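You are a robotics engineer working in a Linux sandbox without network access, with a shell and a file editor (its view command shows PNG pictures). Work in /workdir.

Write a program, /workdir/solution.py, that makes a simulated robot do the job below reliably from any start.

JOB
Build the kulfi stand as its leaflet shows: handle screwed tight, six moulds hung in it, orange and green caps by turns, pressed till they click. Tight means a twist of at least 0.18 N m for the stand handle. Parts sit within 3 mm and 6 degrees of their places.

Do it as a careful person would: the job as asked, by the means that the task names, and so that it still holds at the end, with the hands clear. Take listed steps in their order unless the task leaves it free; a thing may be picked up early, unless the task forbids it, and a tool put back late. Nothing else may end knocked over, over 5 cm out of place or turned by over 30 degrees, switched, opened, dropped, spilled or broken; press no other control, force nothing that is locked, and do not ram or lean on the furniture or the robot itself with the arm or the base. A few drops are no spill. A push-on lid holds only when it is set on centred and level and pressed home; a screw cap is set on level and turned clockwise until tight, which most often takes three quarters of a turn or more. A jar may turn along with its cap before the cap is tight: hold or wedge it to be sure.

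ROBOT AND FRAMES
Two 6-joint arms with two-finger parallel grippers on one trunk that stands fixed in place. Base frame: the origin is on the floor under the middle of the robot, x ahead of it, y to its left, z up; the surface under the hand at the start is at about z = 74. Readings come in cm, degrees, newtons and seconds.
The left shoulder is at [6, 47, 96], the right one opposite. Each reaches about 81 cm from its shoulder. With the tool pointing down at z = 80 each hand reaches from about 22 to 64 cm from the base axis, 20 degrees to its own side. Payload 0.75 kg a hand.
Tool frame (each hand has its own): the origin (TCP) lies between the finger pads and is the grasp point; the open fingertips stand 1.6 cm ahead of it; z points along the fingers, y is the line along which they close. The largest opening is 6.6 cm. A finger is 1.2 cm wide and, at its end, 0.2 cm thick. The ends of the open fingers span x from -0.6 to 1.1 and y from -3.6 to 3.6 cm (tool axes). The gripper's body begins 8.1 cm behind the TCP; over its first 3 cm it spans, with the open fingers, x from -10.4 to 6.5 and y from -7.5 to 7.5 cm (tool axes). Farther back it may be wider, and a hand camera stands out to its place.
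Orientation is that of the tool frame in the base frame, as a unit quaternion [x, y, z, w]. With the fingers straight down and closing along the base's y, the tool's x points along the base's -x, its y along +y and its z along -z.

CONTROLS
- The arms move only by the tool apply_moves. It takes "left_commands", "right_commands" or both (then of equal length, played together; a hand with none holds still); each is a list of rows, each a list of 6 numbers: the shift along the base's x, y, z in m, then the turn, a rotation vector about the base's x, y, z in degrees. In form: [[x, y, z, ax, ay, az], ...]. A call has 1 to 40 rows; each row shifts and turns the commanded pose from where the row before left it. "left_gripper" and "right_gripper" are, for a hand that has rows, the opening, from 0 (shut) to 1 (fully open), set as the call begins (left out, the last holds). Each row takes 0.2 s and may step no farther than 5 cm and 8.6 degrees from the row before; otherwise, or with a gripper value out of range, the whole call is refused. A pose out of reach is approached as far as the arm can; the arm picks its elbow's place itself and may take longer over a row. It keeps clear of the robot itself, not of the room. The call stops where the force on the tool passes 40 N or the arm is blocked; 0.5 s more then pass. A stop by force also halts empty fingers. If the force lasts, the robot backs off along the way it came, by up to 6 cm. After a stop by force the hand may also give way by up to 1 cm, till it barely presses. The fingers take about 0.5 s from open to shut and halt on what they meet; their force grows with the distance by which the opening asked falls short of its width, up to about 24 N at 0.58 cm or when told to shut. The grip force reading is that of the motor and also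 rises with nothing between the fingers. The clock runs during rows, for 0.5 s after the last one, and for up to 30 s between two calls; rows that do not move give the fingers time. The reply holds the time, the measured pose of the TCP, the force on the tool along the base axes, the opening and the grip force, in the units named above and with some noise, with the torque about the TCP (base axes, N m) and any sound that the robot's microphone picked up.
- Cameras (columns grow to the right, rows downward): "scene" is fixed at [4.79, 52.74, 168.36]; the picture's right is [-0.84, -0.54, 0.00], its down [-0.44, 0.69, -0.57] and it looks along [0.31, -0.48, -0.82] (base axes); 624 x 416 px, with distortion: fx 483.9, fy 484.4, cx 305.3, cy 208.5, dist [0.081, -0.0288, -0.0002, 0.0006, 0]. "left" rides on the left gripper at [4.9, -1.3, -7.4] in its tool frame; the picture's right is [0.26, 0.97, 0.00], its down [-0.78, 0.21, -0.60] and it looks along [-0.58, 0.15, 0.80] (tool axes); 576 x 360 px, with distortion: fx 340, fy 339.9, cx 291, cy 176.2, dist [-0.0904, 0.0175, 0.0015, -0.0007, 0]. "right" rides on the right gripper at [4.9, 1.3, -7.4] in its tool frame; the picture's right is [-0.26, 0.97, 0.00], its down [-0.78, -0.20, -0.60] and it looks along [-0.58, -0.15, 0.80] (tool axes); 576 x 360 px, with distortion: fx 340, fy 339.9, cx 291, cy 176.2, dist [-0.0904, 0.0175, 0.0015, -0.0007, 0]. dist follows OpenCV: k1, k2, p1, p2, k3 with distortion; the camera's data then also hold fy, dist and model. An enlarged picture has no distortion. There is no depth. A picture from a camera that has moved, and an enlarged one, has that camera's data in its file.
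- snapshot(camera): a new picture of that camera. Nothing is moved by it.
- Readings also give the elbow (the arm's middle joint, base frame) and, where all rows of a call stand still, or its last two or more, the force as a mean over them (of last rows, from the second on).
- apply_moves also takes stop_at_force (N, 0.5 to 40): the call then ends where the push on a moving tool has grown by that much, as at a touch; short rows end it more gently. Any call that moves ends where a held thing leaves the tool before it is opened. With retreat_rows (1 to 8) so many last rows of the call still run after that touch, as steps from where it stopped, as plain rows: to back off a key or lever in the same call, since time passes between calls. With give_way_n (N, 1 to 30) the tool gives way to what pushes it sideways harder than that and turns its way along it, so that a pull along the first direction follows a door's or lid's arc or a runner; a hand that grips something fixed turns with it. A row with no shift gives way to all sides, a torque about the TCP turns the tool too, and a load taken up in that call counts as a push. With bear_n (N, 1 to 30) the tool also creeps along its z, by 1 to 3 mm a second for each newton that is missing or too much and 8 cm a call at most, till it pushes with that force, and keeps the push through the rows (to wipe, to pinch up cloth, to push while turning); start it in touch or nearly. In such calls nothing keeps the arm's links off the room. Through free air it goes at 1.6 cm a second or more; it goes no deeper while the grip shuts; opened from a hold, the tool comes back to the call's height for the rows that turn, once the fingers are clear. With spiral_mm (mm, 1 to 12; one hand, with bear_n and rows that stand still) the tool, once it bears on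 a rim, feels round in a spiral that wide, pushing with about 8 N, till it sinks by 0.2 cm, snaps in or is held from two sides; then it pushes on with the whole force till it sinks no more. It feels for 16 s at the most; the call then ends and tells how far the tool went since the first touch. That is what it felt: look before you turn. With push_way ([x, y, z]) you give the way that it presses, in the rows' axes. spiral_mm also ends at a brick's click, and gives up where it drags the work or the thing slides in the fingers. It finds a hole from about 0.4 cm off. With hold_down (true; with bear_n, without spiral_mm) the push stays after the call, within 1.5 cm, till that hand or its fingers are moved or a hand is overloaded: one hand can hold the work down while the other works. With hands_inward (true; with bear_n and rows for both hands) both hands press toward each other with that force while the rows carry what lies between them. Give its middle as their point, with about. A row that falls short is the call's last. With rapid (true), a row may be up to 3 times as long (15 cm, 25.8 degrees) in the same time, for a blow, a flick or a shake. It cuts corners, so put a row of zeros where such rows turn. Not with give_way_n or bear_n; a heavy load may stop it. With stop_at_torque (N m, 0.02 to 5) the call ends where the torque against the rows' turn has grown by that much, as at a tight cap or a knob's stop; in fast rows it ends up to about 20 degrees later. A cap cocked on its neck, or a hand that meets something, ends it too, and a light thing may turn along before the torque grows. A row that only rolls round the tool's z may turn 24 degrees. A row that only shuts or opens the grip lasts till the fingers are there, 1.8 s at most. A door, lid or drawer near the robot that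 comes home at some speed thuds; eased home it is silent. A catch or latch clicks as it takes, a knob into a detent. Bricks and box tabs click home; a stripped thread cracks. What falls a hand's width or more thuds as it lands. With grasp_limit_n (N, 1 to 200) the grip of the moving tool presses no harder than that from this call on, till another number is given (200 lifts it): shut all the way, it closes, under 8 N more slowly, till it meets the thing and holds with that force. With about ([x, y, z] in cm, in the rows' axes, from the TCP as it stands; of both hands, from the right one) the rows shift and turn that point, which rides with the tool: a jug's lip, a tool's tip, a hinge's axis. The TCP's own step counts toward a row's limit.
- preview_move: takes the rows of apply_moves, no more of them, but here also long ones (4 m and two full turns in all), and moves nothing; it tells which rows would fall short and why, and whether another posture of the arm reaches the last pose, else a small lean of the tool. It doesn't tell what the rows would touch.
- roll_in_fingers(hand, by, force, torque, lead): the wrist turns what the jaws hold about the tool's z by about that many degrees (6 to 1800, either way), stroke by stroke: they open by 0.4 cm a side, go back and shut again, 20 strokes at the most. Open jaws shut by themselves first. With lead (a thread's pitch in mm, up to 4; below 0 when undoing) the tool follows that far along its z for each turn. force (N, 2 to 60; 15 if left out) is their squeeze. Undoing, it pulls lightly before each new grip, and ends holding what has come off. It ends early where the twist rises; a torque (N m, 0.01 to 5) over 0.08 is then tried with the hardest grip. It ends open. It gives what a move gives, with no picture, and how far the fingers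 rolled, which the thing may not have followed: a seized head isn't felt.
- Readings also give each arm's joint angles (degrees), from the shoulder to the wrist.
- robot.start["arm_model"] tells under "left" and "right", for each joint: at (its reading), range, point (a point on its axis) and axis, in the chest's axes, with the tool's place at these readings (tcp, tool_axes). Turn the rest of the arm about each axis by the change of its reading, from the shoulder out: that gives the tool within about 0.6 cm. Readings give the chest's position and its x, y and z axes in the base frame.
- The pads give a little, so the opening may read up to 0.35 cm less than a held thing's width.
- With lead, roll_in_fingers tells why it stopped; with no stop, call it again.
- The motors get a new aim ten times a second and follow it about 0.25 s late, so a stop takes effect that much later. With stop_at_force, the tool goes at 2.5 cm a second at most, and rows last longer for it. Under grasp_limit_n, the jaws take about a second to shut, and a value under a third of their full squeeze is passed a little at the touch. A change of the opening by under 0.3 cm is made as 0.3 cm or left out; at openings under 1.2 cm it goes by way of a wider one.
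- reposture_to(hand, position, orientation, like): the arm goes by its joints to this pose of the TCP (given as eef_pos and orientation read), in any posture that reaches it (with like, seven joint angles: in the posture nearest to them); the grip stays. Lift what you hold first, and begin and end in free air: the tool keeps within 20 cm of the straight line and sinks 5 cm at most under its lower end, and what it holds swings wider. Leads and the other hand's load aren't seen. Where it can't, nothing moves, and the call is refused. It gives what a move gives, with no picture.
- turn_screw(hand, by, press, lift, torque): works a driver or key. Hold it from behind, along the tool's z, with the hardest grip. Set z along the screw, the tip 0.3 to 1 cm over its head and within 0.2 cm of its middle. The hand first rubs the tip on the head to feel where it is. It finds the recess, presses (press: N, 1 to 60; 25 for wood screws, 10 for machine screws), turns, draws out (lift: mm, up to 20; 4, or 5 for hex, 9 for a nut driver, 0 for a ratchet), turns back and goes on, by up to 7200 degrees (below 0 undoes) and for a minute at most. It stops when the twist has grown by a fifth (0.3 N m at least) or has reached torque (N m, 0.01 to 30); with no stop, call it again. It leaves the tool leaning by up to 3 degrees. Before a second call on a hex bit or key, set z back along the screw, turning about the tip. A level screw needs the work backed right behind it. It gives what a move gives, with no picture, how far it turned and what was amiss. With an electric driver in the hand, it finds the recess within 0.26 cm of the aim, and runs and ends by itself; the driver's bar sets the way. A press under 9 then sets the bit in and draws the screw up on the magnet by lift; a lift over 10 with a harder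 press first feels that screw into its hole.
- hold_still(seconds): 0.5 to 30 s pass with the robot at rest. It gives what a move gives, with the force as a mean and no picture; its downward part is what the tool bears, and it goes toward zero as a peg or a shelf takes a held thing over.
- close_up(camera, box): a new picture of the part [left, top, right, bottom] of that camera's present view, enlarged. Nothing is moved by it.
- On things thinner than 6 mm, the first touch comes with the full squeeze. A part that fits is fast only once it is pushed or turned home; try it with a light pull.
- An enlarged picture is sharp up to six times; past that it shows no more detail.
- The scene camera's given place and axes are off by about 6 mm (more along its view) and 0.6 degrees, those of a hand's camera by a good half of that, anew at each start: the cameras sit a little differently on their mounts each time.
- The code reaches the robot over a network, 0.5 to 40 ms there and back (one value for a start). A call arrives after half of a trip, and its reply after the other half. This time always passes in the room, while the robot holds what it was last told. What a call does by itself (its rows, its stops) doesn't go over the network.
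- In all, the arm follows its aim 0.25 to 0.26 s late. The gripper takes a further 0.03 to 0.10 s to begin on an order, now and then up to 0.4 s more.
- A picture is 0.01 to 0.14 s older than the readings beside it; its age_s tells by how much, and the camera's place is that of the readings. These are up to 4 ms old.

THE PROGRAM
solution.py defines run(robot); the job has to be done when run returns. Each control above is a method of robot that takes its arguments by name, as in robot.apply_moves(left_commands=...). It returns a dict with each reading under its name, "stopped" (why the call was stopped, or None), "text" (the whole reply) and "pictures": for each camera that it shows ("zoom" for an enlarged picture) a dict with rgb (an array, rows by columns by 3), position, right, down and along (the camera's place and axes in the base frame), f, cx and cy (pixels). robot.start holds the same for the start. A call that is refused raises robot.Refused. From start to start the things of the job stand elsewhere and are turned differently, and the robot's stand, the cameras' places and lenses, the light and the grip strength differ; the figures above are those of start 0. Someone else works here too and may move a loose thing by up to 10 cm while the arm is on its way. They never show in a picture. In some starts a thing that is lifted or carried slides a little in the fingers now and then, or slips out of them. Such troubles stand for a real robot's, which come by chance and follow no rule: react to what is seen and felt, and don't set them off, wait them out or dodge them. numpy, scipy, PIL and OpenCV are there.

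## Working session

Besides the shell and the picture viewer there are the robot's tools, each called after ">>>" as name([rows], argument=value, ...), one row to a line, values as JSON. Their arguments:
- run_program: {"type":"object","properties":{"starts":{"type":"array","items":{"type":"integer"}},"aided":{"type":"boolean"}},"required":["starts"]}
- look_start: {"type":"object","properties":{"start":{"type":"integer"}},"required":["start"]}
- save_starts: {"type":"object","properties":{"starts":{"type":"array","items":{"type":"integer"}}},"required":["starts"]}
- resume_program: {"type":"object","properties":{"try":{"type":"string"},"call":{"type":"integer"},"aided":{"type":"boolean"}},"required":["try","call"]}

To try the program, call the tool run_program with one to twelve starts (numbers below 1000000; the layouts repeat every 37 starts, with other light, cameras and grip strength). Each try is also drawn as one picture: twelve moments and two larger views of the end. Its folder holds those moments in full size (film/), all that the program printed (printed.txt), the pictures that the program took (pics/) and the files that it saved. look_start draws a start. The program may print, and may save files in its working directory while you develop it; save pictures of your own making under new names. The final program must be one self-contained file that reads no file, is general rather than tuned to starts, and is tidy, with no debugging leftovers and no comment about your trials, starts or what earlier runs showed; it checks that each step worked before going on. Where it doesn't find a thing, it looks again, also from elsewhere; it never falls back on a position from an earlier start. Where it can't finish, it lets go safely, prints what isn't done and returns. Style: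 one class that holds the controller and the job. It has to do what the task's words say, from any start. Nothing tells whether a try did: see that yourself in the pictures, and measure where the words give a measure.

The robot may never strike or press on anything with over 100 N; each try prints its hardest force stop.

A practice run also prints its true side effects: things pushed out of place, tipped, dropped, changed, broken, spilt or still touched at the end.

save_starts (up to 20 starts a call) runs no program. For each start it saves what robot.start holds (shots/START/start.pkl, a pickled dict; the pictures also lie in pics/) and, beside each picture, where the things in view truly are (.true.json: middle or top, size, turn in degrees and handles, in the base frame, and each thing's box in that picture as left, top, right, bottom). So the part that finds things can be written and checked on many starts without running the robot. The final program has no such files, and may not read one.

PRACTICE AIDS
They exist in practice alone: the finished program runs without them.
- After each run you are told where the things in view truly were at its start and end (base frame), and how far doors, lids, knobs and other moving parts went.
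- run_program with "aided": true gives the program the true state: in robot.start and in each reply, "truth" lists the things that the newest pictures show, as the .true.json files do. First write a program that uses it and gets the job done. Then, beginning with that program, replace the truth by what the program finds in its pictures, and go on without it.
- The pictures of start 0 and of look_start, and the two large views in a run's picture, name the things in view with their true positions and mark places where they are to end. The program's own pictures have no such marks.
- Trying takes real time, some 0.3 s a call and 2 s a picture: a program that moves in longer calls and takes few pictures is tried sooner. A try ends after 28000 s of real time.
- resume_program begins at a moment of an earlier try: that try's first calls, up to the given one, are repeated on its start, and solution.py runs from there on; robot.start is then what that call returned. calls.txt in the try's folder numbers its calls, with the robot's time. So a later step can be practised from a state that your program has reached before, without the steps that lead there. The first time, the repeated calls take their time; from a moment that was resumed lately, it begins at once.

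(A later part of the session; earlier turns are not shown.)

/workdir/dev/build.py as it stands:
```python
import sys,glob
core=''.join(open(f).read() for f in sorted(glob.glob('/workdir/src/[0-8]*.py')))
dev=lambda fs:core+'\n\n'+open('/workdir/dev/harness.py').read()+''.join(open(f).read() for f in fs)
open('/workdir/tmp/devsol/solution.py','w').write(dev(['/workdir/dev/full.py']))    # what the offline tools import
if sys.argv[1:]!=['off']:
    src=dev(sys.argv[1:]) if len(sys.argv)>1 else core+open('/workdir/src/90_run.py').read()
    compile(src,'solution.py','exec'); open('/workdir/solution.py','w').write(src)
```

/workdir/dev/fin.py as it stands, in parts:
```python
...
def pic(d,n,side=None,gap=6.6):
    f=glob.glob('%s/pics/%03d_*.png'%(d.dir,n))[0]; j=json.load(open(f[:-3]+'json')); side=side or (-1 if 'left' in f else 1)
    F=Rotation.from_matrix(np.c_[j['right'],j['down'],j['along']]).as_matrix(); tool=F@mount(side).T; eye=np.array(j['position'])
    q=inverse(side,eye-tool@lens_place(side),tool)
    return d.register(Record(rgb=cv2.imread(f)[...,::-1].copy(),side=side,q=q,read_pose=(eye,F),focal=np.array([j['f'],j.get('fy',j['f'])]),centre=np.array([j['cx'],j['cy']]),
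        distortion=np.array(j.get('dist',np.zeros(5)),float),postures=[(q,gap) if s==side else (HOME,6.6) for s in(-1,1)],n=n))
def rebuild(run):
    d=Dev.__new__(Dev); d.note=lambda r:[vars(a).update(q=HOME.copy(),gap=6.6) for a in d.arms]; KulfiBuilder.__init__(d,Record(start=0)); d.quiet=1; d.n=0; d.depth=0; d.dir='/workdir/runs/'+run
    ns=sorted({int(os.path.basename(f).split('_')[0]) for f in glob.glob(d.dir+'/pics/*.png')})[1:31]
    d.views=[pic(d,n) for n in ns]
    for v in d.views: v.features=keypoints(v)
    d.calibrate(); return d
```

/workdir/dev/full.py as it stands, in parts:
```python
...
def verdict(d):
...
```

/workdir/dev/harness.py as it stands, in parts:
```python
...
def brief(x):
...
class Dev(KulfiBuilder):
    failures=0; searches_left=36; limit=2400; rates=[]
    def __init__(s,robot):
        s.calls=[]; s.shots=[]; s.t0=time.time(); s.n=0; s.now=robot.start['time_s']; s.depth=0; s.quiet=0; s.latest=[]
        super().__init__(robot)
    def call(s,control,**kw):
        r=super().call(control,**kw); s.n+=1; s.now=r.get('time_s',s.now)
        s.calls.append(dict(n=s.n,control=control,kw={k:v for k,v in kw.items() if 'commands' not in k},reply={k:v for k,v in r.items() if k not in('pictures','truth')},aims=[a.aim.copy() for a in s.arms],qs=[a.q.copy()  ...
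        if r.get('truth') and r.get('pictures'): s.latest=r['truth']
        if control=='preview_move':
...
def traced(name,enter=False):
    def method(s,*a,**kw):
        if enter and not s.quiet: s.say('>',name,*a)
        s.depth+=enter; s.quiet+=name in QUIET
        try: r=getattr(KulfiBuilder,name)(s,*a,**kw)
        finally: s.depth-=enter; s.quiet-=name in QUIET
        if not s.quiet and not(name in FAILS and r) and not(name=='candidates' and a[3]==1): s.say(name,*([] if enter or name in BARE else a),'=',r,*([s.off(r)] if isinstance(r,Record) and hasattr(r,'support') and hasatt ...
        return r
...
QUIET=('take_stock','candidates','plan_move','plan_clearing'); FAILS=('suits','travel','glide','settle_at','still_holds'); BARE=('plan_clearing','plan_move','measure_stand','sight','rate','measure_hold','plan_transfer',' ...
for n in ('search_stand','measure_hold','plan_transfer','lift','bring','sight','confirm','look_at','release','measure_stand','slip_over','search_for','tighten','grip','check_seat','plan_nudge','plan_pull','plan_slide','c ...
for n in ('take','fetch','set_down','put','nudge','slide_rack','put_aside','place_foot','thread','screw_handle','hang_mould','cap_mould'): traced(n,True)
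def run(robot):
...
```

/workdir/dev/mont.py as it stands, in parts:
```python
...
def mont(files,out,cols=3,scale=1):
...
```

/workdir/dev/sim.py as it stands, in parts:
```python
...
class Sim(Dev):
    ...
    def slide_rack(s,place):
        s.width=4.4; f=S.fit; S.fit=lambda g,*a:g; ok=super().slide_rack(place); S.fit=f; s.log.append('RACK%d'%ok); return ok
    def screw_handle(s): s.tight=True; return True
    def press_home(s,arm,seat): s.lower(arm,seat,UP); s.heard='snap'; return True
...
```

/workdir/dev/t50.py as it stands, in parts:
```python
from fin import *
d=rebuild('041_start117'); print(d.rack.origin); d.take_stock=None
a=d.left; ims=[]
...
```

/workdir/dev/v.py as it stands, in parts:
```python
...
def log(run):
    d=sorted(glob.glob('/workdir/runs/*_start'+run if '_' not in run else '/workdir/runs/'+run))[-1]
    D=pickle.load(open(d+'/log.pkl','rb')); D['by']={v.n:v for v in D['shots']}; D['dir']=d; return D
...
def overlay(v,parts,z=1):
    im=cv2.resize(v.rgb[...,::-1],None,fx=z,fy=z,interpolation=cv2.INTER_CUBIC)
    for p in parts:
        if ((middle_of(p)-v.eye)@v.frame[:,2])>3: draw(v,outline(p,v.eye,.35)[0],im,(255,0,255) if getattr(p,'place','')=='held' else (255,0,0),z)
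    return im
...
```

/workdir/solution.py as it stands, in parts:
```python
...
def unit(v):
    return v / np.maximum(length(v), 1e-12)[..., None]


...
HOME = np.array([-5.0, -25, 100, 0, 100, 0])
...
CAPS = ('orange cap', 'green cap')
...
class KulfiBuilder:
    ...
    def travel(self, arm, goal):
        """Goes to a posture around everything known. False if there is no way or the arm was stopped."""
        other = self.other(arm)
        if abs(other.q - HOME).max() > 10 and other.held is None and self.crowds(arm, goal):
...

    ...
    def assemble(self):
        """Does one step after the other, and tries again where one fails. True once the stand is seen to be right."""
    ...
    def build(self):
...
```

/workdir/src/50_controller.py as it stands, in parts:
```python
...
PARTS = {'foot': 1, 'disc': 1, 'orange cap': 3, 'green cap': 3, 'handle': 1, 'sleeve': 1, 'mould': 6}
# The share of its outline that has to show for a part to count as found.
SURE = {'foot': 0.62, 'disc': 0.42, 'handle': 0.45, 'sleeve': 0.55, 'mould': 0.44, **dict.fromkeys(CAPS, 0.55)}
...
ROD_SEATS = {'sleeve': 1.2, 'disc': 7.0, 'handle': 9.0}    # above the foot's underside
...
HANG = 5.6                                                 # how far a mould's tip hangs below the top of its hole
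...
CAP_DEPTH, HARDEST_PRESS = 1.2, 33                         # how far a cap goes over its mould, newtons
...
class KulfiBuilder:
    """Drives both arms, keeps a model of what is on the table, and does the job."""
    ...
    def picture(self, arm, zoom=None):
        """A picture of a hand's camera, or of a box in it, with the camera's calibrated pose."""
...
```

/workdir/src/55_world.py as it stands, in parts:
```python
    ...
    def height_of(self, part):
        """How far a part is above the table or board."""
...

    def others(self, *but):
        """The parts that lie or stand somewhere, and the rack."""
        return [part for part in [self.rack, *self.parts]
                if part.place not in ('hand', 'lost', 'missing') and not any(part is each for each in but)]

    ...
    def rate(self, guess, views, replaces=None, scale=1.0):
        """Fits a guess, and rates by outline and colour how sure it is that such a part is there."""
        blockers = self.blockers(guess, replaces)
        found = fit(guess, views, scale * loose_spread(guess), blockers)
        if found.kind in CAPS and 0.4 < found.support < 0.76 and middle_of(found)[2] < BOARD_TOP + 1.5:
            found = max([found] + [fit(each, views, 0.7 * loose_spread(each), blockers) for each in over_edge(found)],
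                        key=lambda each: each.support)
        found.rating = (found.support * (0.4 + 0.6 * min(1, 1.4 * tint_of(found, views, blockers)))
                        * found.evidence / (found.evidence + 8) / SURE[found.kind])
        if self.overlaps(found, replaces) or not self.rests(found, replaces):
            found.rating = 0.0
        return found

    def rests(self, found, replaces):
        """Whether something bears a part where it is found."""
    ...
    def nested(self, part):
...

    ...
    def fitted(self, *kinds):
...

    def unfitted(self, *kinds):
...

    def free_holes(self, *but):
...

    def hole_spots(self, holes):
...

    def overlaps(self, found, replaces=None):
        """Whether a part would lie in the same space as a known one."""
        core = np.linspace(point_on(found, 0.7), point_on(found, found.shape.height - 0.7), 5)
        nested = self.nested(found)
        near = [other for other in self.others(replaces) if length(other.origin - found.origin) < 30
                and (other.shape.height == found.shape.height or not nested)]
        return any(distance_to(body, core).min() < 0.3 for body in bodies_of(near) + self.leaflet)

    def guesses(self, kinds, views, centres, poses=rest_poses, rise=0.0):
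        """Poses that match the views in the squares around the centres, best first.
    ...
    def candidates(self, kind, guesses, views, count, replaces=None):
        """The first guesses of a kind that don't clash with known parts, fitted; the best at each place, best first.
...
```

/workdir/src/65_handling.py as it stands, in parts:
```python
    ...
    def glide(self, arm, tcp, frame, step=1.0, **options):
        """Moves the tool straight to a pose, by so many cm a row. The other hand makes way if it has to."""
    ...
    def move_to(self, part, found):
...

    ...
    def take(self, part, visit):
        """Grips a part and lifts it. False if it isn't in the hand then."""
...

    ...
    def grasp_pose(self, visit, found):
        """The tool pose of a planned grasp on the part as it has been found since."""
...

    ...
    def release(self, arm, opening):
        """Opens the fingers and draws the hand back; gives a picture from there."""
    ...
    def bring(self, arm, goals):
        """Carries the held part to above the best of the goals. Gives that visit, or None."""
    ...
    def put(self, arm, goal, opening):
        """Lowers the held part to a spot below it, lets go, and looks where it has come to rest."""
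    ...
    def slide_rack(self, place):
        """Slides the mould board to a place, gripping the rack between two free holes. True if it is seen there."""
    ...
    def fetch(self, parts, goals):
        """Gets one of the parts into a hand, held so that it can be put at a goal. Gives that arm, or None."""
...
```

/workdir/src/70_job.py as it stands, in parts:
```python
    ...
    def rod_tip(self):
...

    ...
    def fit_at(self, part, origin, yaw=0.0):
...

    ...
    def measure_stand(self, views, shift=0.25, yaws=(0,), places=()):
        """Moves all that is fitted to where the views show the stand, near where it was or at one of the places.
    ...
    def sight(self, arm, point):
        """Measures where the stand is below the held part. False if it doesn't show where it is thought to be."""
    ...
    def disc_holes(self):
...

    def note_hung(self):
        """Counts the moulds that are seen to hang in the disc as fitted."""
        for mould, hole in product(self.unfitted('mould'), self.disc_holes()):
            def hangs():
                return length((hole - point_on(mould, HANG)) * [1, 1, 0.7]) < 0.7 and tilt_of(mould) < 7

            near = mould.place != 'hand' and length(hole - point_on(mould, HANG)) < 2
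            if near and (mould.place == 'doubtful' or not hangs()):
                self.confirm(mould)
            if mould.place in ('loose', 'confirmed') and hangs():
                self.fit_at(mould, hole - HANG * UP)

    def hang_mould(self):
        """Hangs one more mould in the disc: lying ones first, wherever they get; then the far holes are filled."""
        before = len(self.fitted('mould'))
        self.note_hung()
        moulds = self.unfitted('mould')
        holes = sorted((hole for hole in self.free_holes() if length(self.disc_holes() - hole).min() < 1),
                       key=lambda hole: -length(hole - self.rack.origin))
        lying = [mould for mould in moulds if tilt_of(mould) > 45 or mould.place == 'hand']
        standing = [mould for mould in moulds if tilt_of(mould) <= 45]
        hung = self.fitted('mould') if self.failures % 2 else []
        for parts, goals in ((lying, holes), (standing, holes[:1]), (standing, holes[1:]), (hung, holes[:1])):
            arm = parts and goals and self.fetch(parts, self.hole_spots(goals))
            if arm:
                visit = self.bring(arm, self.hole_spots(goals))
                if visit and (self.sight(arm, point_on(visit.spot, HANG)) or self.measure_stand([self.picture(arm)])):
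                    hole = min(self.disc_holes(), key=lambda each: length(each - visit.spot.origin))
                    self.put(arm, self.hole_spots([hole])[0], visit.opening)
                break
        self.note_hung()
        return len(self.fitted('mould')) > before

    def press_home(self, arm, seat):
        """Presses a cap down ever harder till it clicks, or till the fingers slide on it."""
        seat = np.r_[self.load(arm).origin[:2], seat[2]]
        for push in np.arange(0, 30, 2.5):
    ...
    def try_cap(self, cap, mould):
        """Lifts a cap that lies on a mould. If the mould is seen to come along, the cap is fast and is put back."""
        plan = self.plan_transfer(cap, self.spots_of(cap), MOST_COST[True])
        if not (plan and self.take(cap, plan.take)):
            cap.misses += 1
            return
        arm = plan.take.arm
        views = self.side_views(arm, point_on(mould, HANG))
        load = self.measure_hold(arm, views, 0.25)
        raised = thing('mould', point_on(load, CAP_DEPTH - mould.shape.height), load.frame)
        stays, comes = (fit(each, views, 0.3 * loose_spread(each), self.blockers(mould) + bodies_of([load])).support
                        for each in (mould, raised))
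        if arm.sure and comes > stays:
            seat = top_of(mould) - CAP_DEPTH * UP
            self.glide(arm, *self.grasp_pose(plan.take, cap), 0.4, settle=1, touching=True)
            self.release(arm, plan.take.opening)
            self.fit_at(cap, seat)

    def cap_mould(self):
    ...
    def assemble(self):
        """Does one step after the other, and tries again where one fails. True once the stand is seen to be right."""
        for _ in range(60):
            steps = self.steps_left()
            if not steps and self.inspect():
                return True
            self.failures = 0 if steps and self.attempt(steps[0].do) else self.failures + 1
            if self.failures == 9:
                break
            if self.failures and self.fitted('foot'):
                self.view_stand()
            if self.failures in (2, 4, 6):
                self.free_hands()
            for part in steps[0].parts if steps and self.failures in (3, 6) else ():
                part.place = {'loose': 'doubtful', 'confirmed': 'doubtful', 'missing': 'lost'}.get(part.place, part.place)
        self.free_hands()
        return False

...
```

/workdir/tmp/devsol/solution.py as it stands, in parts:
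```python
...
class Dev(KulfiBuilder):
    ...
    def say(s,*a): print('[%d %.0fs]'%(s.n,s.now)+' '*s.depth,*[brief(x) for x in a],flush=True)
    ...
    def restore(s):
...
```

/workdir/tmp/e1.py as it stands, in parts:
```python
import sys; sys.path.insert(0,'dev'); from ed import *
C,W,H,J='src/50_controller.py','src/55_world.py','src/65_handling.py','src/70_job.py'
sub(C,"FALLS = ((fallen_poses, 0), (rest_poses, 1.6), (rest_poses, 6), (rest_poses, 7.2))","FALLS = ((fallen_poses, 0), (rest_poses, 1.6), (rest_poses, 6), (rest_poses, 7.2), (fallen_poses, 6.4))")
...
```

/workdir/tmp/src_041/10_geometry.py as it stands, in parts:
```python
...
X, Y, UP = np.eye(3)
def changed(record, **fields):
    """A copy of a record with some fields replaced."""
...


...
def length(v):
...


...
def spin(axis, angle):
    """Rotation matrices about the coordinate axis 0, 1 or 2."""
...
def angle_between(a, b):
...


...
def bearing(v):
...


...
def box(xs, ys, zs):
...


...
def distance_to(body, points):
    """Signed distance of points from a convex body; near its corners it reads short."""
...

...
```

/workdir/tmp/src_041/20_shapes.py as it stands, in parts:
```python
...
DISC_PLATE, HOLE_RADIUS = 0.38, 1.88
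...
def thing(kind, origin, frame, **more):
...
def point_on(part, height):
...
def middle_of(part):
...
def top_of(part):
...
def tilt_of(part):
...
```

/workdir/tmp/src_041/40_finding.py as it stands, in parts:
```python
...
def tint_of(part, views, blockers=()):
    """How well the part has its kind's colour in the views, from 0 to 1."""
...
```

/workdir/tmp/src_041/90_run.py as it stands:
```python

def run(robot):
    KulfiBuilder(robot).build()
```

```bash
cd /workdir && cat > tmp/e2.py <<'E'
import sys; sys.path.insert(0,'dev'); from ed import *
C,W,H,J='src/50_controller.py','src/55_world.py','src/65_handling.py','src/70_job.py'
sub(J,'''        """Lifts a cap that lies on a mould. If the mould is seen to come along, the cap is fast and is put back."""''','''        """Lifts a cap that lies on a mould, and keeps it if the mould stays. It is fast if the mould comes along."""''')
sub(J,"""        if arm.sure and comes > stays:
            seat = top_of(mould) - CAP_DEPTH * UP
            self.glide(arm, *self.grasp_pose(plan.take, cap), 0.4, settle=1, touching=True)
            self.release(arm, plan.take.opening)
            self.fit_at(cap, seat)
""","""        if comes > stays - 0.1:
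            self.glide(arm, *self.grasp_pose(plan.take, cap), 0.4, settle=1, touching=True)
            self.release(arm, plan.take.opening)
        if comes > stays + 0.1:
            self.fit_at(cap, top_of(mould) - CAP_DEPTH * UP)
""")
sub(J,"near = mould.place != 'hand' and length(hole - point_on(mould, HANG)) < 2","near = mould.place not in UNPLACED and length(hole - point_on(mould, HANG)) < 2")
sub(W,"""        return [part for part in [self.rack, *self.parts]
                if part.place not in ('hand', 'lost', 'missing') and not any(part is each for each in but)]""","""        return [part for part in [self.rack, *self.parts]
                if part.place not in UNPLACED and not any(part is each for each in but)]""")
sub(C,"""# The share of its outline that""","""# A part at rest is 'doubtful', 'loose', 'confirmed' or 'fitted'. A lost one is missing once it was sought in vain.
UNPLACED = ('hand', 'lost', 'missing')
SECOND_LOOK = {'loose': 'doubtful', 'confirmed': 'doubtful', 'missing': 'lost'}
# The share of its outline that""")
sub(J,"part.place = {'loose': 'doubtful', 'confirmed': 'doubtful', 'missing': 'lost'}.get(part.place, part.place)","part.place = SECOND_LOOK.get(part.place, part.place)")
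sub('dev/harness.py',"failures=0; searches_left=36;","failures=0;")
sub('dev/harness.py',"'sinks_over','inspect')+FAILS","'sinks_over','inspect','view_rack','move_rack')+FAILS")
sub('dev/harness.py',"'hang_mould','cap_mould'): traced(n,True)","'hang_mould','cap_mould','try_cap','enters_hole'): traced(n,True)")
sub('dev/harness.py',"    return f\n_x","    return f",0) if 0 else None
s=open('dev/harness.py').read().rstrip('\n'); assert s.endswith('    return f')
open('dev/harness.py','w').write(s[:-len('    return f')]+"    if sys._getframe(2).f_code.co_name=='try_cap': print('      try_cap fit',brief(f),f.evidence,len(a[1]))\n    return f\n")
sub('dev/sim.py',"""        s.width=4.4; f=S.fit; S.fit=lambda g,*a:g; ok=super().slide_rack(place); S.fit=f; s.log.append('RACK%d'%ok); return ok
""","""        s.width=4.4; ok=super().slide_rack(place); s.log.append('RACK%d'%ok); return ok
    def view_rack(s): pass
""")
E
python3 tmp/e2.py; python3 dev/build.py off; cat > dev/t52.py <<'E'
from fin import *
import time
d=rebuild('041_start117'); print(d.rack.origin); home=changed(d.rack)
for ns in ((1225,1228,1231),(1228,1231,1234),(1255,1258,1261),(1188,1191,1194),(1138,1141,1144)):
    d.move_to(d.rack,home); d.look_at=lambda *a,**k:[pic(d,n) for n in ns]; t=time.time(); KulfiBuilder.view_rack(d); print(ns,d.rack.origin,bearing(d.rack.frame[:,0]),'%.1fs'%(time.time()-t))
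d.move_to(d.rack,home)
V=[pic(d,n) for n in (561,564,568,571)]
foot=thing('foot',[33.4,-1.3,74],np.eye(3),place='fitted'); d.parts=[foot]+[thing(k,[33.4,-1.3,74+ROD_SEATS[k]],spin(2,12.),place='fitted') for k in ROD_SEATS]; d.tight=True
print(d.measure_stand(V,.8,(0,20,-20)),foot.origin)
for h in d.disc_holes():
    if min(length(h[:2]-p) for p in ([31.5,-7.1],[39.6,0],[27.3,-2.6]))<2: d.parts.append(thing('mould',h-HANG*UP,np.eye(3),place='fitted'))
m=thing('mould',[37.5,-6,76],np.eye(3),place='lost'); d.parts.append(m)
for way in ((fallen_poses,6.4),(fallen_poses,4),(rest_poses,7.2)):
    t=time.time(); f=d.candidates('mould',d.guesses(['mould'],V,middle_of(m)+box((-8,8),(-8,8),(0,)),*way),V,60,m); print(way[1],[brief(x) for x in f[:3]],'%.1fs'%(time.time()-t))
E
cd dev; python3 t52.py | grep -v 'stand fit'
```

```text
[44.86 26.58 74.8 ]
(1225, 1228, 1231) [52.53 28.47 74.8 ] -5.496291721267449 0.4s
(1228, 1231, 1234) [52.68 28.45 74.8 ] -5.657363713439834 0.4s
(1255, 1258, 1261) [52.48 28.49 74.8 ] -5.526830153307637 0.4s
(1188, 1191, 1194) [44.86 26.58 74.8 ] 0.6102578132056651 0.3s
(1138, 1141, 1144) [44.86 26.58 74.8 ] 0.6102578132056651 0.3s
True [32.99 -0.84 74.21]
6.4 ['mould[30.37 -0.1  85.67] t160.7 s0.38 r0.73', 'mould[36.43  6.51 83.82] t53.9 s0.33 r0.71', 'mould[34.98  8.57 82.99] t85.1 s0.27 r0.55'] 8.4s
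4 ['mould[37.75  7.41 82.84] t160.2 s0.37 r0.73', 'mould[37.2  -5.49 82.64] t178.1 s0.33 r0.72', 'mould[39.12 -3.77 82.52] t177.4 s0.28 r0.62'] 7.8s
7.2 ['mould[34.24 -3.97 83.78] t5.5 s0.25 r0.57', 'mould[35.26 -7.73 81.97] t88.1 s0.23 r0.51', 'mould[26.66  2.3  82.76] t85.7 s0.18 r0.39'] 6.2s
```

```bash
cd /workdir && sed -i '/^for ns in/,+1d; /^for way in/,+1d' dev/t52.py && cat >> dev/t52.py <<'E'
mid=np.array([35.9,-4.95,84.5]); G=[thing('mould',mid-4.3*F[:,2],F) for F in spin(2,np.arange(0,360,15.))@spin(1,40)]
R=sorted((d.rate(g,V,m) for g in G),key=lambda r:-r.support); print([(brief(r),int(bearing(r.frame[:,2])),d.overlaps(r,m),d.rests(r,m),d.height_of(r),tint_of(r,V)) for r in R[:3]])
g=d.guesses(['mould'],V,middle_of(m)+box((-8,8),(-8,8),(0,)),fallen_poses,6.4)
print([(k,brief(x),int(bearing(x.frame[:,2])),d.overlaps(x,m)) for k,x in enumerate(g) if length(middle_of(x)-mid)<2 and angle_between(x.frame[:,2],R[0].frame[:,2])<30])
mont([overlay(v,[changed(R[0],place='loose')],1.3) for v in V],'/workdir/tmp/a.png',2)
E
cd dev; python3 t52.py | grep -v 'stand fit'
```

```text
[44.86 26.58 74.8 ]
True [32.99 -0.84 74.21]
[('mould[35.93 -4.85 84.65] t39.6 s0.62 r0.00', 144, True, True, np.float64(6.825362133305688), 1.0), ('mould[35.93 -4.85 84.65] t39.6 s0.62 r0.00', 144, True, True, np.float64(6.827941651717012), 1.0), ('mould[35.93 -4.85 84.65] t39.6 s0.61 r0.00', 144, True, True, np.float64(6.84395440639851), 1.0)]
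[(50, 'mould[36.   -4.5  84.41] t45.0', 135, True)]
```

View /workdir/tmp/a.png

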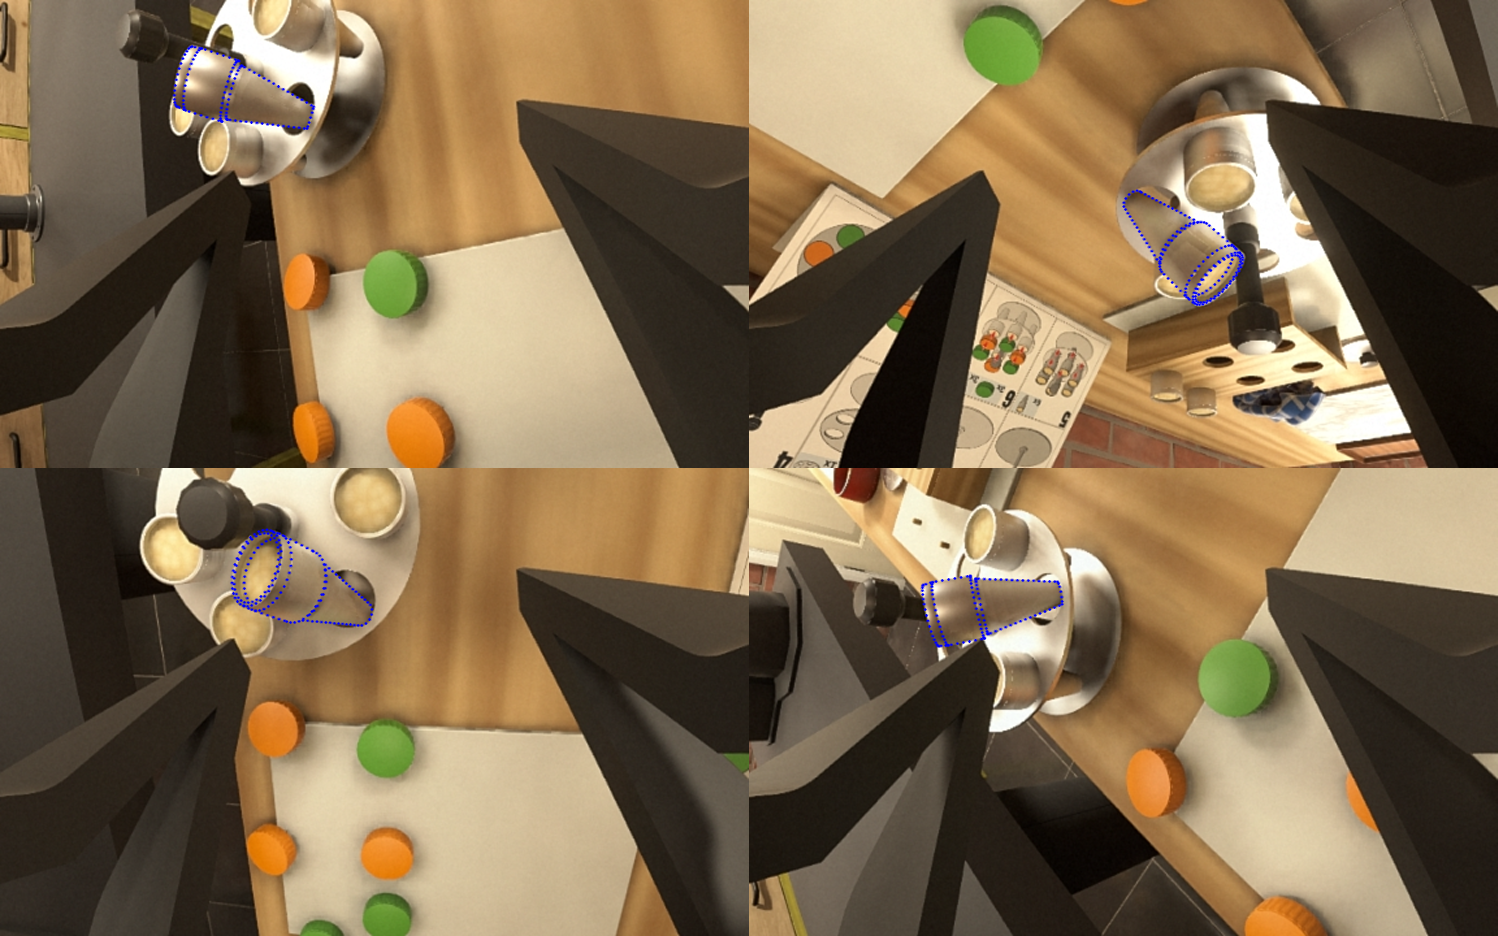

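```bash
cd /workdir && cat > tmp/e3.py <<'E'
import sys; sys.path.insert(0,'dev'); from ed import *
C,W,H,J='src/50_controller.py','src/55_world.py','src/65_handling.py','src/70_job.py'
sub(W,"""        nested = self.nested(found)
        near""","""        core, nested = core[length(core[:, None] - self.holes()).min(1) > HOLE_RADIUS], self.nested(found)
        near""")
sub(W,"distance_to(body, core).min() < 0.3 for","distance_to(body, core).min(initial=1) < 0.3 for")
method(J,'hang_mould','''
    def hang_mould(self):
        """Hangs one more mould in the disc: fallen ones first, wherever they get; then the far holes are filled."""
        before = len(self.fitted('mould'))
        self.note_hung()
        moulds = self.unfitted('mould')
        holes = sorted((hole for hole in self.free_holes(*moulds) if length(self.disc_holes() - hole).min() < 1),
                       key=lambda hole: -length(hole - self.rack.origin))
        pending = [mould for mould in moulds if mould.place == 'hand' or length(middle_of(mould) - self.rod_tip()) < 10]
        lying = [mould for mould in moulds if tilt_of(mould) > 45]
        standing = [mould for mould in moulds if tilt_of(mould) <= 45]
        hung = self.fitted('mould') if self.failures % 2 else []
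        for parts, goals in ((pending, holes), (lying, holes), (standing, holes[:1]), (standing, holes[1:]),
                             (hung, holes[:1])):
            arm = parts and goals and self.fetch(parts, self.hole_spots(goals))
            if arm:
                visit = self.bring(arm, self.hole_spots(goals))
                if visit and (self.sight(arm, point_on(visit.spot, HANG)) or self.measure_stand([self.picture(arm)])):
                    hole = min(self.disc_holes(), key=lambda each: length(each - visit.spot.origin))
                    self.put(arm, self.hole_spots([hole])[0], visit.opening)
                break
        self.note_hung()
        return len(self.fitted('mould')) > before
''')
E
python3 tmp/e3.py; grep -n "def distance_to" -A6 src/10_geometry.py; python3 dev/build.py off; cat >> dev/t52.py <<'E'
for c in ([37.5,-6,76],[36,-3,76],[33,-8,76]):
    f=d.candidates('mould',d.guesses(['mould'],V,c+box((-8,8),(-8,8),(0,)),fallen_poses,6.4),V,60,m); print([brief(x) for x in f[:3]])
E
cd dev; python3 t52.py | grep -v 'stand fit' | tail -3; cd ..; ./s 1 32 3
```

```text
103:def distance_to(body, points):
104-    """Signed distance of points from a convex body; near its corners it reads short."""
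105-    return (body.faces[:, :3] @ points.T + body.faces[:, 3:]).max(0)
106-
107-
108-def skin_of_bodies(bodies):
109-    """Points that fill convex bodies coarsely."""
['mould[35.93 -4.85 84.65] t39.6 s0.61 r1.37', 'mould[30.37 -0.1  85.67] t160.7 s0.38 r0.73', 'mould[36.43  6.51 83.82] t53.9 s0.33 r0.71']
['mould[35.93 -4.85 84.65] t39.6 s0.61 r1.37', 'mould[30.37 -0.1  85.67] t160.7 s0.38 r0.73', 'mould[41.07  2.17 82.93] t93.4 s0.31 r0.67']
['mould[35.93 -4.85 84.65] t39.6 s0.62 r1.38', 'mould[30.35 -0.29 85.62] t161.5 s0.35 r0.69', 'mould[41.07  2.17 82.93] t93.4 s0.31 r0.67']
3 OK [43.  8.] [53, 65] 34s fL sL dR hL mL mL mL mL mL mL oL gR gR g3L oR oR gR
32 OK [43. 13.] [50, 70] 155s fL sL dR hL mL mL mL mL NL NL NL NL NL mL mL mL mL RACK1 m4L4 mL mL oL gR gR gL oR oR gR RACK1
```

```bash
cd /workdir && cat dev/build.py | head -30; cat > dev/x11.py <<'E'
class Inject(Full):
    def once(s,key):
        seen=vars(s).setdefault('done_once',set()); new=key not in seen; seen.add(key)
        if new: s.say('INJECT',key)
        return new
    def call(s,control,**kw):
        r=super().call(control,**kw)
        if len(s.fitted(*CAPS)) in (0,4): s.heard=''
        return r
    def press_home(s,arm,seat):
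        if len(s.fitted(*CAPS))==2 and s.once('nopress'): s.skip=1; return 'snap' in s.heard
        s.skip=0; return super().press_home(arm,seat)
    def press_from_above(s,*a): return False if s.skip else super().press_from_above(*a)
    def enters_hole(s,arm,goal):
        n=len(s.fitted('mould'))
        if n in (1,3) and goal.origin[2]>75.5 and s.once('aim%d'%n):
            out=unit((goal.origin-s.rod_tip())*[1,1,0]); goal=changed(goal,origin=goal.origin+(1.5*out if n==1 else 1.4*np.cross(UP,out)))
        return super().enters_hole(arm,goal)
def experiment(d):
    d.__class__=Inject; d.last_ck=0
    if d.restore():
        d.say('assemble =',d.assemble()); [d.travel(a,HOME) for a in d.arms]
    else: d.build()
    d.say('VERDICT',verdict(d))
E
python3 dev/build.py dev/full.py dev/x11.py && python3 -c "import ast;ast.parse(open('solution.py').read())"; tail -5 solution.py; rm -rf tmp/src_046; cp -r src tmp/src_046; df -h /workdir | tail -1
```

```text
import sys,glob
core=''.join(open(f).read() for f in sorted(glob.glob('/workdir/src/[0-8]*.py')))
dev=lambda fs:core+'\n\n'+open('/workdir/dev/harness.py').read()+''.join(open(f).read() for f in fs)
open('/workdir/tmp/devsol/solution.py','w').write(dev(['/workdir/dev/full.py']))    # what the offline tools import
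if sys.argv[1:]!=['off']:
    src=dev(sys.argv[1:]) if len(sys.argv)>1 else core+open('/workdir/src/90_run.py').read()
    compile(src,'solution.py','exec'); open('/workdir/solution.py','w').write(src)
    d.__class__=Inject; d.last_ck=0
    if d.restore():
        d.say('assemble =',d.assemble()); [d.travel(a,HOME) for a in d.arms]
    else: d.build()
    d.say('VERDICT',verdict(d))
/dev/vda        252G  4.8G   77G   6% /
```

>>> run_program(starts=[143,119,120,121,122,123], aided=true)

```text
start 143: the program ran to its end; ended at 2395 s after 1912 calls; force stops 0; side effects: none; picture: runs/046_start143/film.png
truly, at the start (base frame, cm): kulfi stand foot middle [48.7, 7.1, 79.1], turned -57.0 degrees; black sleeve middle [39.7, 44.8, 77.7], turned -161.0 degrees; holed disc middle [62.9, -19.5, 75.8], turned -88.0 degrees; kulfi mould middle [46.9, 41.9, 76.5], turned 92.0 degrees; kulfi mould middle [59.2, 46.5, 79.1], turned 3.0 degrees; kulfi mould middle [69.8, 54.2, 75.8], turned 150.0 degrees; kulfi mould middle [52.0, 32.0, 79.5], turned 90.0 degrees; kulfi mould middle [60.0, 32.0, 79.5], turned 90.0 degrees; kulfi mould middle [76.7, 40.8, 75.8], turned 48.0 degrees; stand handle middle [37.7, 33.0, 75.8], turned 104.0 degrees; orange cap middle [37.2, -7.8, 75.2], turned 2.0 degrees; green cap middle [40.4, -28.8, 75.6], turned 77.0 degrees; orange cap middle [42.2, -20.2, 75.6], turned 92.0 degrees; green cap middle [49.1, -12.2, 75.6], turned 92.0 degrees; orange cap middle [49.4, -19.9, 75.6], turned 92.0 degrees; green cap middle [49.5, -31.7, 75.6], turned -94.0 degrees
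truly, at the end (base frame, cm): kulfi stand foot middle [42.9, 12.6, 79.1], turned -70.0 degrees; holed disc middle [42.9, 12.6, 82.0], turned -42.0 degrees; kulfi mould middle [38.3, 16.7, 80.1], turned -134.0 degrees; kulfi mould middle [37.0, 10.7, 80.1], turned 15.0 degrees; kulfi mould middle [41.6, 6.5, 80.1], turned 30.0 degrees; kulfi mould middle [48.9, 14.4, 80.1], turned -33.0 degrees; kulfi mould middle [47.6, 8.5, 80.1], turned 125.0 degrees; kulfi mould middle [44.3, 18.7, 80.1], turned -96.0 degrees; stand handle middle [42.9, 12.6, 87.2], turned 30.0 degrees; orange cap middle [38.3, 16.7, 84.0], turned 14.0 degrees; green cap middle [37.0, 10.7, 84.0], turned 83.0 degrees; orange cap middle [41.6, 6.5, 84.0], turned 29.0 degrees; green cap middle [44.3, 18.7, 84.0], turned -111.0 degrees; orange cap middle [48.9, 14.4, 84.0], turned -7.0 degrees; green cap middle [47.6, 8.5, 84.0], turned -172.0 degrees; red tiffin tin middle [42.9, 65.2, 76.3], turned -90.0 degrees

start 119: the program ran to its end; ended at 1743 s after 1447 calls; force stops 0; side effects: none; picture: runs/046_start119/film.png
truly, at the start (base frame, cm): kulfi stand foot middle [43.3, -1.2, 79.1], turned 92.0 degrees; black sleeve middle [49.2, 18.8, 77.7], turned -111.0 degrees; holed disc middle [55.9, -24.3, 75.8], turned -89.0 degrees; kulfi mould middle [46.2, 39.7, 79.1], turned -172.0 degrees; kulfi mould middle [53.2, 45.9, 75.7], turned -159.0 degrees; kulfi mould middle [58.4, 33.6, 79.5], turned 99.0 degrees; kulfi mould middle [43.9, 23.2, 79.5], turned 99.0 degrees; kulfi mould middle [51.8, 24.5, 79.5], turned 99.0 degrees; kulfi mould middle [59.7, 25.7, 79.5], turned 99.0 degrees; stand handle middle [34.2, 24.0, 76.1], turned -119.0 degrees;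 orange cap middle [31.3, -15.8, 75.6], turned -1.0 degrees; green cap middle [32.2, -36.7, 75.3], turned -89.0 degrees; orange cap middle [33.0, -28.3, 75.6], turned 56.0 degrees; green cap middle [39.4, -15.2, 75.6], turned 4.0 degrees; orange cap middle [42.4, -24.5, 75.6], turned 91.0 degrees; green cap middle [42.5, -32.3, 75.6], turned 91.0 degrees
truly, at the end (base frame, cm): kulfi stand foot middle [33.0, -0.7, 79.1], turned 68.0 degrees; holed disc middle [33.0, -0.7, 82.0], turned -78.0 degrees; kulfi mould middle [28.5, -4.8, 80.1], turned 93.0 degrees; kulfi mould middle [31.7, 5.3, 80.1], turned 10.0 degrees; kulfi mould middle [27.0, 1.2, 80.1], turned 124.0 degrees; kulfi mould middle [34.3, -6.7, 80.1], turned -128.0 degrees; kulfi mould middle [37.6, 3.4, 80.1], turned -28.0 degrees; kulfi mould middle [38.8, -2.6, 80.1], turned 11.0 degrees; stand handle middle [33.0, -0.7, 87.2], turned 36.0 degrees; orange cap middle [34.3, -6.7, 84.0], turned 75.0 degrees; green cap middle [31.7, 5.3, 84.0], turned 160.0 degrees; orange cap middle [27.0, 1.2, 84.0], turned -138.0 degrees; green cap middle [38.8, -2.6, 84.0], turned 148.0 degrees; orange cap middle [37.6, 3.4, 84.0], turned 75.0 degrees; green cap middle [28.5, -4.8, 84.0], turned 138.0 degrees; red tiffin tin middle [32.9, 60.2, 76.3], turned -90.0 degrees

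start 120: the program ran to its end; ended at 2108 s after 1689 calls; force stops 0; side effects: none; picture: runs/046_start120/film.png
truly, at the start (base frame, cm): kulfi stand foot middle [48.3, 3.7, 79.1], turned 86.0 degrees; black sleeve middle [32.4, 38.4, 77.7], turned 109.0 degrees; holed disc middle [56.2, -17.4, 75.8], turned -1.0 degrees; kulfi mould middle [43.6, 34.2, 79.5], turned 85.0 degrees; kulfi mould middle [51.6, 33.6, 79.5], turned 85.0 degrees; kulfi mould middle [59.6, 33.0, 79.5], turned 85.0 degrees; kulfi mould middle [41.4, 18.8, 79.1], turned -68.0 degrees; kulfi mould middle [55.3, 18.3, 79.1], turned 37.0 degrees; kulfi mould middle [62.6, 17.9, 79.1], turned -65.0 degrees; stand handle middle [29.5, 30.5, 75.8], turned 89.0 degrees; orange cap middle [32.1, -15.1, 75.6], turned 162.0 degrees; green cap middle [29.5, -37.8, 75.4], turned -24.0 degrees; orange cap middle [28.9, -26.3, 75.6], turned 173.0 degrees; green cap middle [38.9, -17.6, 75.6], turned 90.0 degrees; orange cap middle [36.0, -26.3, 75.6], turned -107.0 degrees; green cap middle [36.6, -37.4, 75.6], turned 93.0 degrees
truly, at the end (base frame, cm): kulfi stand foot middle [33.9, 0.3, 79.1], turned 100.0 degrees; holed disc middle [33.9, 0.3, 82.0], turned 36.0 degrees; kulfi mould middle [28.9, -3.4, 80.1], turned -3.0 degrees; kulfi mould middle [34.5, -5.9, 80.1], turned -122.0 degrees; kulfi mould middle [28.2, 2.8, 80.1], turned 0.0 degrees; kulfi mould middle [33.3, 6.4, 80.1], turned -38.0 degrees; kulfi mould middle [39.6, -2.3, 80.1], turned -2.0 degrees; kulfi mould middle [38.9, 4.0, 80.1], turned -162.0 degrees; stand handle middle [33.9, 0.3, 87.2], turned 23.0 degrees; orange cap middle [34.5, -5.9, 84.0], turned 167.0 degrees; green cap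 middle [33.3, 6.4, 84.0], turned -156.0 degrees; orange cap middle [28.2, 2.8, 84.0], turned 158.0 degrees; green cap middle [39.6, -2.3, 84.0], turned -106.0 degrees; orange cap middle [38.9, 3.9, 84.0], turned -168.0 degrees; green cap middle [28.9, -3.4, 84.0], turned 103.0 degrees; red tiffin tin middle [32.9, 60.2, 76.3], turned -90.0 degrees

start 121: the program ran to its end; ended at 1659 s after 1408 calls; force stops 0; side effects: none; picture: runs/046_start121/film.png
truly, at the start (base frame, cm): kulfi stand foot middle [60.1, -3.9, 79.1], turned -74.0 degrees; black sleeve middle [49.4, 35.0, 77.7], turned 41.0 degrees; holed disc middle [65.1, -28.6, 75.8], turned -87.0 degrees; kulfi mould middle [52.0, 30.0, 79.5], turned 90.0 degrees; kulfi mould middle [60.0, 30.0, 79.5], turned 90.0 degrees; kulfi mould middle [68.0, 30.0, 79.5], turned 90.0 degrees; kulfi mould middle [44.7, 21.4, 79.1], turned -139.0 degrees; kulfi mould middle [58.6, 13.8, 79.1], turned 7.0 degrees; kulfi mould middle [65.3, 12.1, 78.3], turned 110.0 degrees; stand handle middle [40.6, 12.1, 75.7], turned -142.0 degrees; orange cap middle [44.0, -19.1, 75.6], turned -117.0 degrees; green cap middle [39.9, -36.9, 75.4], turned 116.0 degrees; orange cap middle [42.4, -29.3, 75.6], turned -6.0 degrees; green cap middle [51.2, -21.5, 75.6], turned 93.0 degrees; orange cap middle [51.6, -29.3, 75.6], turned 93.0 degrees; green cap middle [51.7, -42.1, 75.6], turned -120.0 degrees
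truly, at the end (base frame, cm): kulfi stand foot middle [43.3, -6.2, 79.1], turned -83.0 degrees; holed disc middle [43.3, -6.2, 82.0], turned -75.0 degrees; kulfi mould middle [45.0, -12.2, 80.1], turned -77.0 degrees; kulfi mould middle [37.4, -4.5, 80.1], turned -172.0 degrees; kulfi mould middle [49.3, -7.7, 80.1], turned 58.0 degrees; kulfi mould middle [38.9, -10.4, 80.1], turned -16.0 degrees; kulfi mould middle [41.8, -0.2, 80.1], turned 30.0 degrees; kulfi mould middle [47.8, -1.9, 80.1], turned 57.0 degrees; stand handle middle [43.3, -6.2, 87.2], turned -172.0 degrees; orange cap middle [47.8, -1.9, 84.0], turned -173.0 degrees; green cap middle [41.8, -0.2, 84.0], turned 43.0 degrees; orange cap middle [37.4, -4.5, 84.0], turned -29.0 degrees; green cap middle [38.9, -10.4, 84.0], turned 130.0 degrees; orange cap middle [45.0, -12.2, 84.0], turned -37.0 degrees; green cap middle [49.3, -7.8, 84.0], turned 74.0 degrees; tiffin lid middle [48.0, 44.8, 75.4], turned 90.0 degrees

start 122: the program ran to its end; ended at 1817 s after 1545 calls; force stops 0; side effects: none; picture: runs/046_start122/film.png
truly, at the start (base frame, cm): kulfi stand foot middle [51.1, -0.6, 79.1], turned 180.0 degrees; black sleeve middle [30.8, 17.7, 77.7], turned -98.0 degrees; holed disc middle [54.5, -19.5, 75.8], turned 176.0 degrees; kulfi mould middle [43.2, 34.0, 79.5], turned 94.0 degrees; kulfi mould middle [51.1, 34.5, 79.5], turned 94.0 degrees; kulfi mould middle [59.1, 35.0, 79.5], turned 94.0 degrees; kulfi mould middle [48.4, 13.5, 75.8], turned -120.0 degrees; kulfi mould middle [51.7, 26.5, 79.5], turned 94.0 degrees; kulfi mould middle [57.6, 19.6, 79.1], turned 19.0 degrees; stand handle middle [32.6, 28.2, 75.9], turned 99.0 degrees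; orange cap middle [31.3, -11.5, 75.4], turned 14.0 degrees; green cap middle [32.3, -32.8, 75.6], turned 90.0 degrees; orange cap middle [32.3, -25.0, 75.6], turned 90.0 degrees; green cap middle [39.5, -17.2, 75.6], turned 90.0 degrees; orange cap middle [39.5, -25.0, 75.6], turned 90.0 degrees; green cap middle [43.8, -34.3, 75.6], turned 94.0 degrees
truly, at the end (base frame, cm): kulfi stand foot middle [33.9, 2.0, 79.1], turned 157.0 degrees; holed disc middle [33.9, 2.0, 82.0], turned -158.0 degrees; kulfi mould middle [28.2, -0.2, 80.1], turned -47.0 degrees; kulfi mould middle [33.0, -4.2, 80.1], turned 46.0 degrees; kulfi mould middle [38.8, -1.8, 80.1], turned -106.0 degrees; kulfi mould middle [29.1, 5.9, 80.1], turned -142.0 degrees; kulfi mould middle [34.8, 8.2, 80.1], turned -140.0 degrees; kulfi mould middle [39.7, 4.3, 80.1], turned -84.0 degrees; stand handle middle [33.9, 2.0, 87.2], turned -53.0 degrees; orange cap middle [39.7, 4.3, 84.0], turned 22.0 degrees; green cap middle [28.2, -0.2, 84.0], turned -86.0 degrees; orange cap middle [29.1, 5.9, 84.0], turned -145.0 degrees; green cap middle [34.8, 8.2, 84.0], turned 95.0 degrees; orange cap middle [33.0, -4.2, 84.0], turned -20.0 degrees; green cap middle [38.8, -1.8, 84.0], turned -131.0 degrees; red tiffin tin middle [32.9, 60.2, 76.3], turned -90.0 degrees

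start 123: the program ran to its end; ended at 1639 s after 1485 calls; force stops 1, the hardest at 42 N; side effects: none; picture: runs/046_start123/film.png
truly, at the start (base frame, cm): kulfi stand foot middle [57.1, -7.6, 79.1], turned 102.0 degrees; holed disc middle [63.0, -35.0, 75.8], turned -90.0 degrees; kulfi mould middle [51.8, 23.7, 79.5], turned 89.0 degrees; kulfi mould middle [63.1, 33.3, 78.3], turned -14.0 degrees; kulfi mould middle [67.8, 23.6, 79.5], turned 89.0 degrees; kulfi mould middle [51.8, 15.7, 79.5], turned 89.0 degrees; kulfi mould middle [59.8, 15.7, 79.5], turned 89.0 degrees; kulfi mould middle [67.8, 15.6, 79.5], turned 89.0 degrees; stand handle middle [45.0, 7.6, 75.8], turned -156.0 degrees; orange cap middle [41.2, -25.0, 75.6], turned 90.0 degrees; green cap middle [39.8, -42.4, 75.6], turned -35.0 degrees; orange cap middle [42.3, -35.0, 75.6], turned 90.0 degrees; green cap middle [51.7, -21.5, 75.4], turned -34.0 degrees; orange cap middle [49.5, -35.0, 75.6], turned 90.0 degrees; green cap middle [49.3, -47.0, 75.6], turned 174.0 degrees; red tiffin tin middle [42.9, 50.2, 76.3], turned -90.0 degrees
truly, at the end (base frame, cm): kulfi stand foot middle [42.9, -8.7, 79.1], turned 64.0 degrees; holed disc middle [43.0, -8.7, 82.0], turned -67.0 degrees; kulfi mould middle [39.3, -13.6, 80.1], turned 159.0 degrees; kulfi mould middle [36.8, -8.0, 80.1], turned -70.0 degrees; kulfi mould middle [45.4, -14.5, 80.1], turned -88.0 degrees; kulfi mould middle [40.6, -3.0, 80.1], turned -56.0 degrees; kulfi mould middle [49.2, -9.5, 80.1], turned 75.0 degrees; kulfi mould middle [46.7, -3.7, 80.1], turned 17.0 degrees; stand handle middle [42.9, -8.7, 87.2], turned 50.0 degrees; orange cap middle [45.4, -14.5, 84.0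], turned 112.0 degrees; green cap middle [40.6, -3.0, 84.0], turned 75.0 degrees; orange cap middle [46.7, -3.7, 84.0], turned 82.0 degrees; green cap middle [49.2, -9.5, 84.0], turned 21.0 degrees; orange cap middle [36.8, -8.0, 84.0], turned -120.0 degrees; green cap middle [39.3, -13.6, 84.0], turned 82.0 degrees; red tiffin tin middle [42.9, 50.2, 76.3], turned -90.0 degrees
```

```bash
cd /workdir; for s in 143 119 120 121 122 123; do echo "== $s"; grep -h 'INJECT\|try_cap fit\|enters_hole = False\|VERDICT\|move_rack\|slide_rack =\|STOPPED\|real ' runs/046_start$s/printed.txt | grep -v 'torque\|twist' | sed 's/  */ /g; s/mould\[[^]]*\]//' | cut -c1-90 | tr '\n' ';' | cut -c1-1100; echo; done
```

```text
== 143
[485 577s] INJECT aim1;[491 582s] enters_hole = False;[591 724s] INJECT aim3;[597 730s] enters_hole = False;[1055 1374s] move_rack rack[44.84 36.15 74.8 ] t0.3 s0.75 = None;[1070 1392s] slide_rack = True; try_cap fit  t0.2 s0.11 503 2; try_cap fit  t0.9 s0.54 231 2;[1442 1853s] INJECT nopress; try_cap fit  t0.5 s0.65 561 2; try_cap fit  t0.4 s0.12 232 2; try_cap fit  t0.4 s0.15 583 2; try_cap fit  t0.8 s0.61 217 2;[1884 2356s] move_rack rack[55.5 36.39 74.8 ] t0.3 s0.75 = None;[1899 2374s] slide_rack = True;[1912 2395s] VERDICT s1 d1 h1 m6 c6 gogogo;[1912 2395s] real 3049 s, cpu 319 s, 344 MB;

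== 119
[545 670s] INJECT aim1;[551 675s] enters_hole = False;[657 833s] INJECT aim3;[663 838s] enters_hole = False; try_cap fit  t0.3 s0.10 388 2; try_cap fit  t0.5 s0.56 176 2;[1045 1281s] INJECT nopress; try_cap fit  t0.2 s0.69 450 2; try_cap fit  t0.6 s0.37 241 2; try_cap fit  t0.3 s0.13 398 2; try_cap fit  t0.5 s0.57 195 2;[1447 1743s] VERDICT s1 d1 h1 m6 c6 gogogo;[1447 1743s] real 2314 s, cpu 202 s, 332 MB;

== 120
[516 632s] INJECT aim1;[522 637s] enters_hole = False;[628 784s] INJECT aim3;[634 790s] enters_hole = False; try_cap fit  t0.0 s0.04 453 2; try_cap fit  t0.1 s0.47 217 2;[1133 1426s] INJECT nopress; try_cap fit  t0.4 s0.64 351 2; try_cap fit  t0.5 s0.13 240 2; try_cap fit  t0.1 s0.07 418 2; try_cap fit  t0.5 s0.55 205 2;[1689 2108s] VERDICT s1 d1 h1 m6 c6 gogogo;[1689 2108s] real 2800 s, cpu 271 s, 349 MB;

== 121
[403 487s] enters_hole = False;[621 796s] INJECT aim3;[627 803s] enters_hole = False; try_cap fit  t0.2 s0.15 368 2; try_cap fit  t1.5 s0.55 163 2;[1022 1241s] INJECT nopress; try_cap fit  t0.6 s0.61 328 2; try_cap fit  t0.7 s0.14 229 2; try_cap fit  t0.1 s0.09 424 2; try_cap fit  t0.5 s0.57 202 2;[1408 1659s] VERDICT s1 d1 h1 m6 c6 gogogo;[1408 1659s] real 2252 s, cpu 184 s, 327 MB;

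== 122
[646 744s] INJECT aim1;[652 749s] enters_hole = False;[792 938s] INJECT aim3;[798 943s] enters_hole = False; try_cap fit  t0.2 s0.15 389 2; try_cap fit  t0.5 s0.64 189 2;[1180 1386s] INJECT nopress; try_cap fit  t0.6 s0.60 501 2; try_cap fit  t0.6 s0.07 203 2; try_cap fit  t0.1 s0.13 400 2; try_cap fit  t0.4 s0.64 173 2;[1545 1817s] VERDICT s1 d1 h1 m6 c6 gogogo;[1545 1817s] real 2406 s, cpu 178 s, 337 MB;

== 123
[523 611s] INJECT aim1;[529 615s] enters_hole = False;[708 836s] INJECT aim3;[714 840s] enters_hole = False;[926 1048s] STOPPED apply_moves stopped in row 2 (right hand): the force on the tool passe; try_cap fit  t0.2 s0.09 544 2; try_cap fit  t0.9 s0.61 215 2;[1082 1228s] INJECT nopress; try_cap fit  t0.4 s0.61 461 2; try_cap fit  t0.2 s0.15 232 2; try_cap fit  t0.1 s0.12 504 2; try_cap fit  t1.2 s0.62 213 2;[1485 1639s] VERDICT s0 d1 h1 m6 c6 gogogo;[1485 1639s] real 2202 s, cpu 177 s, 330 MB;
```

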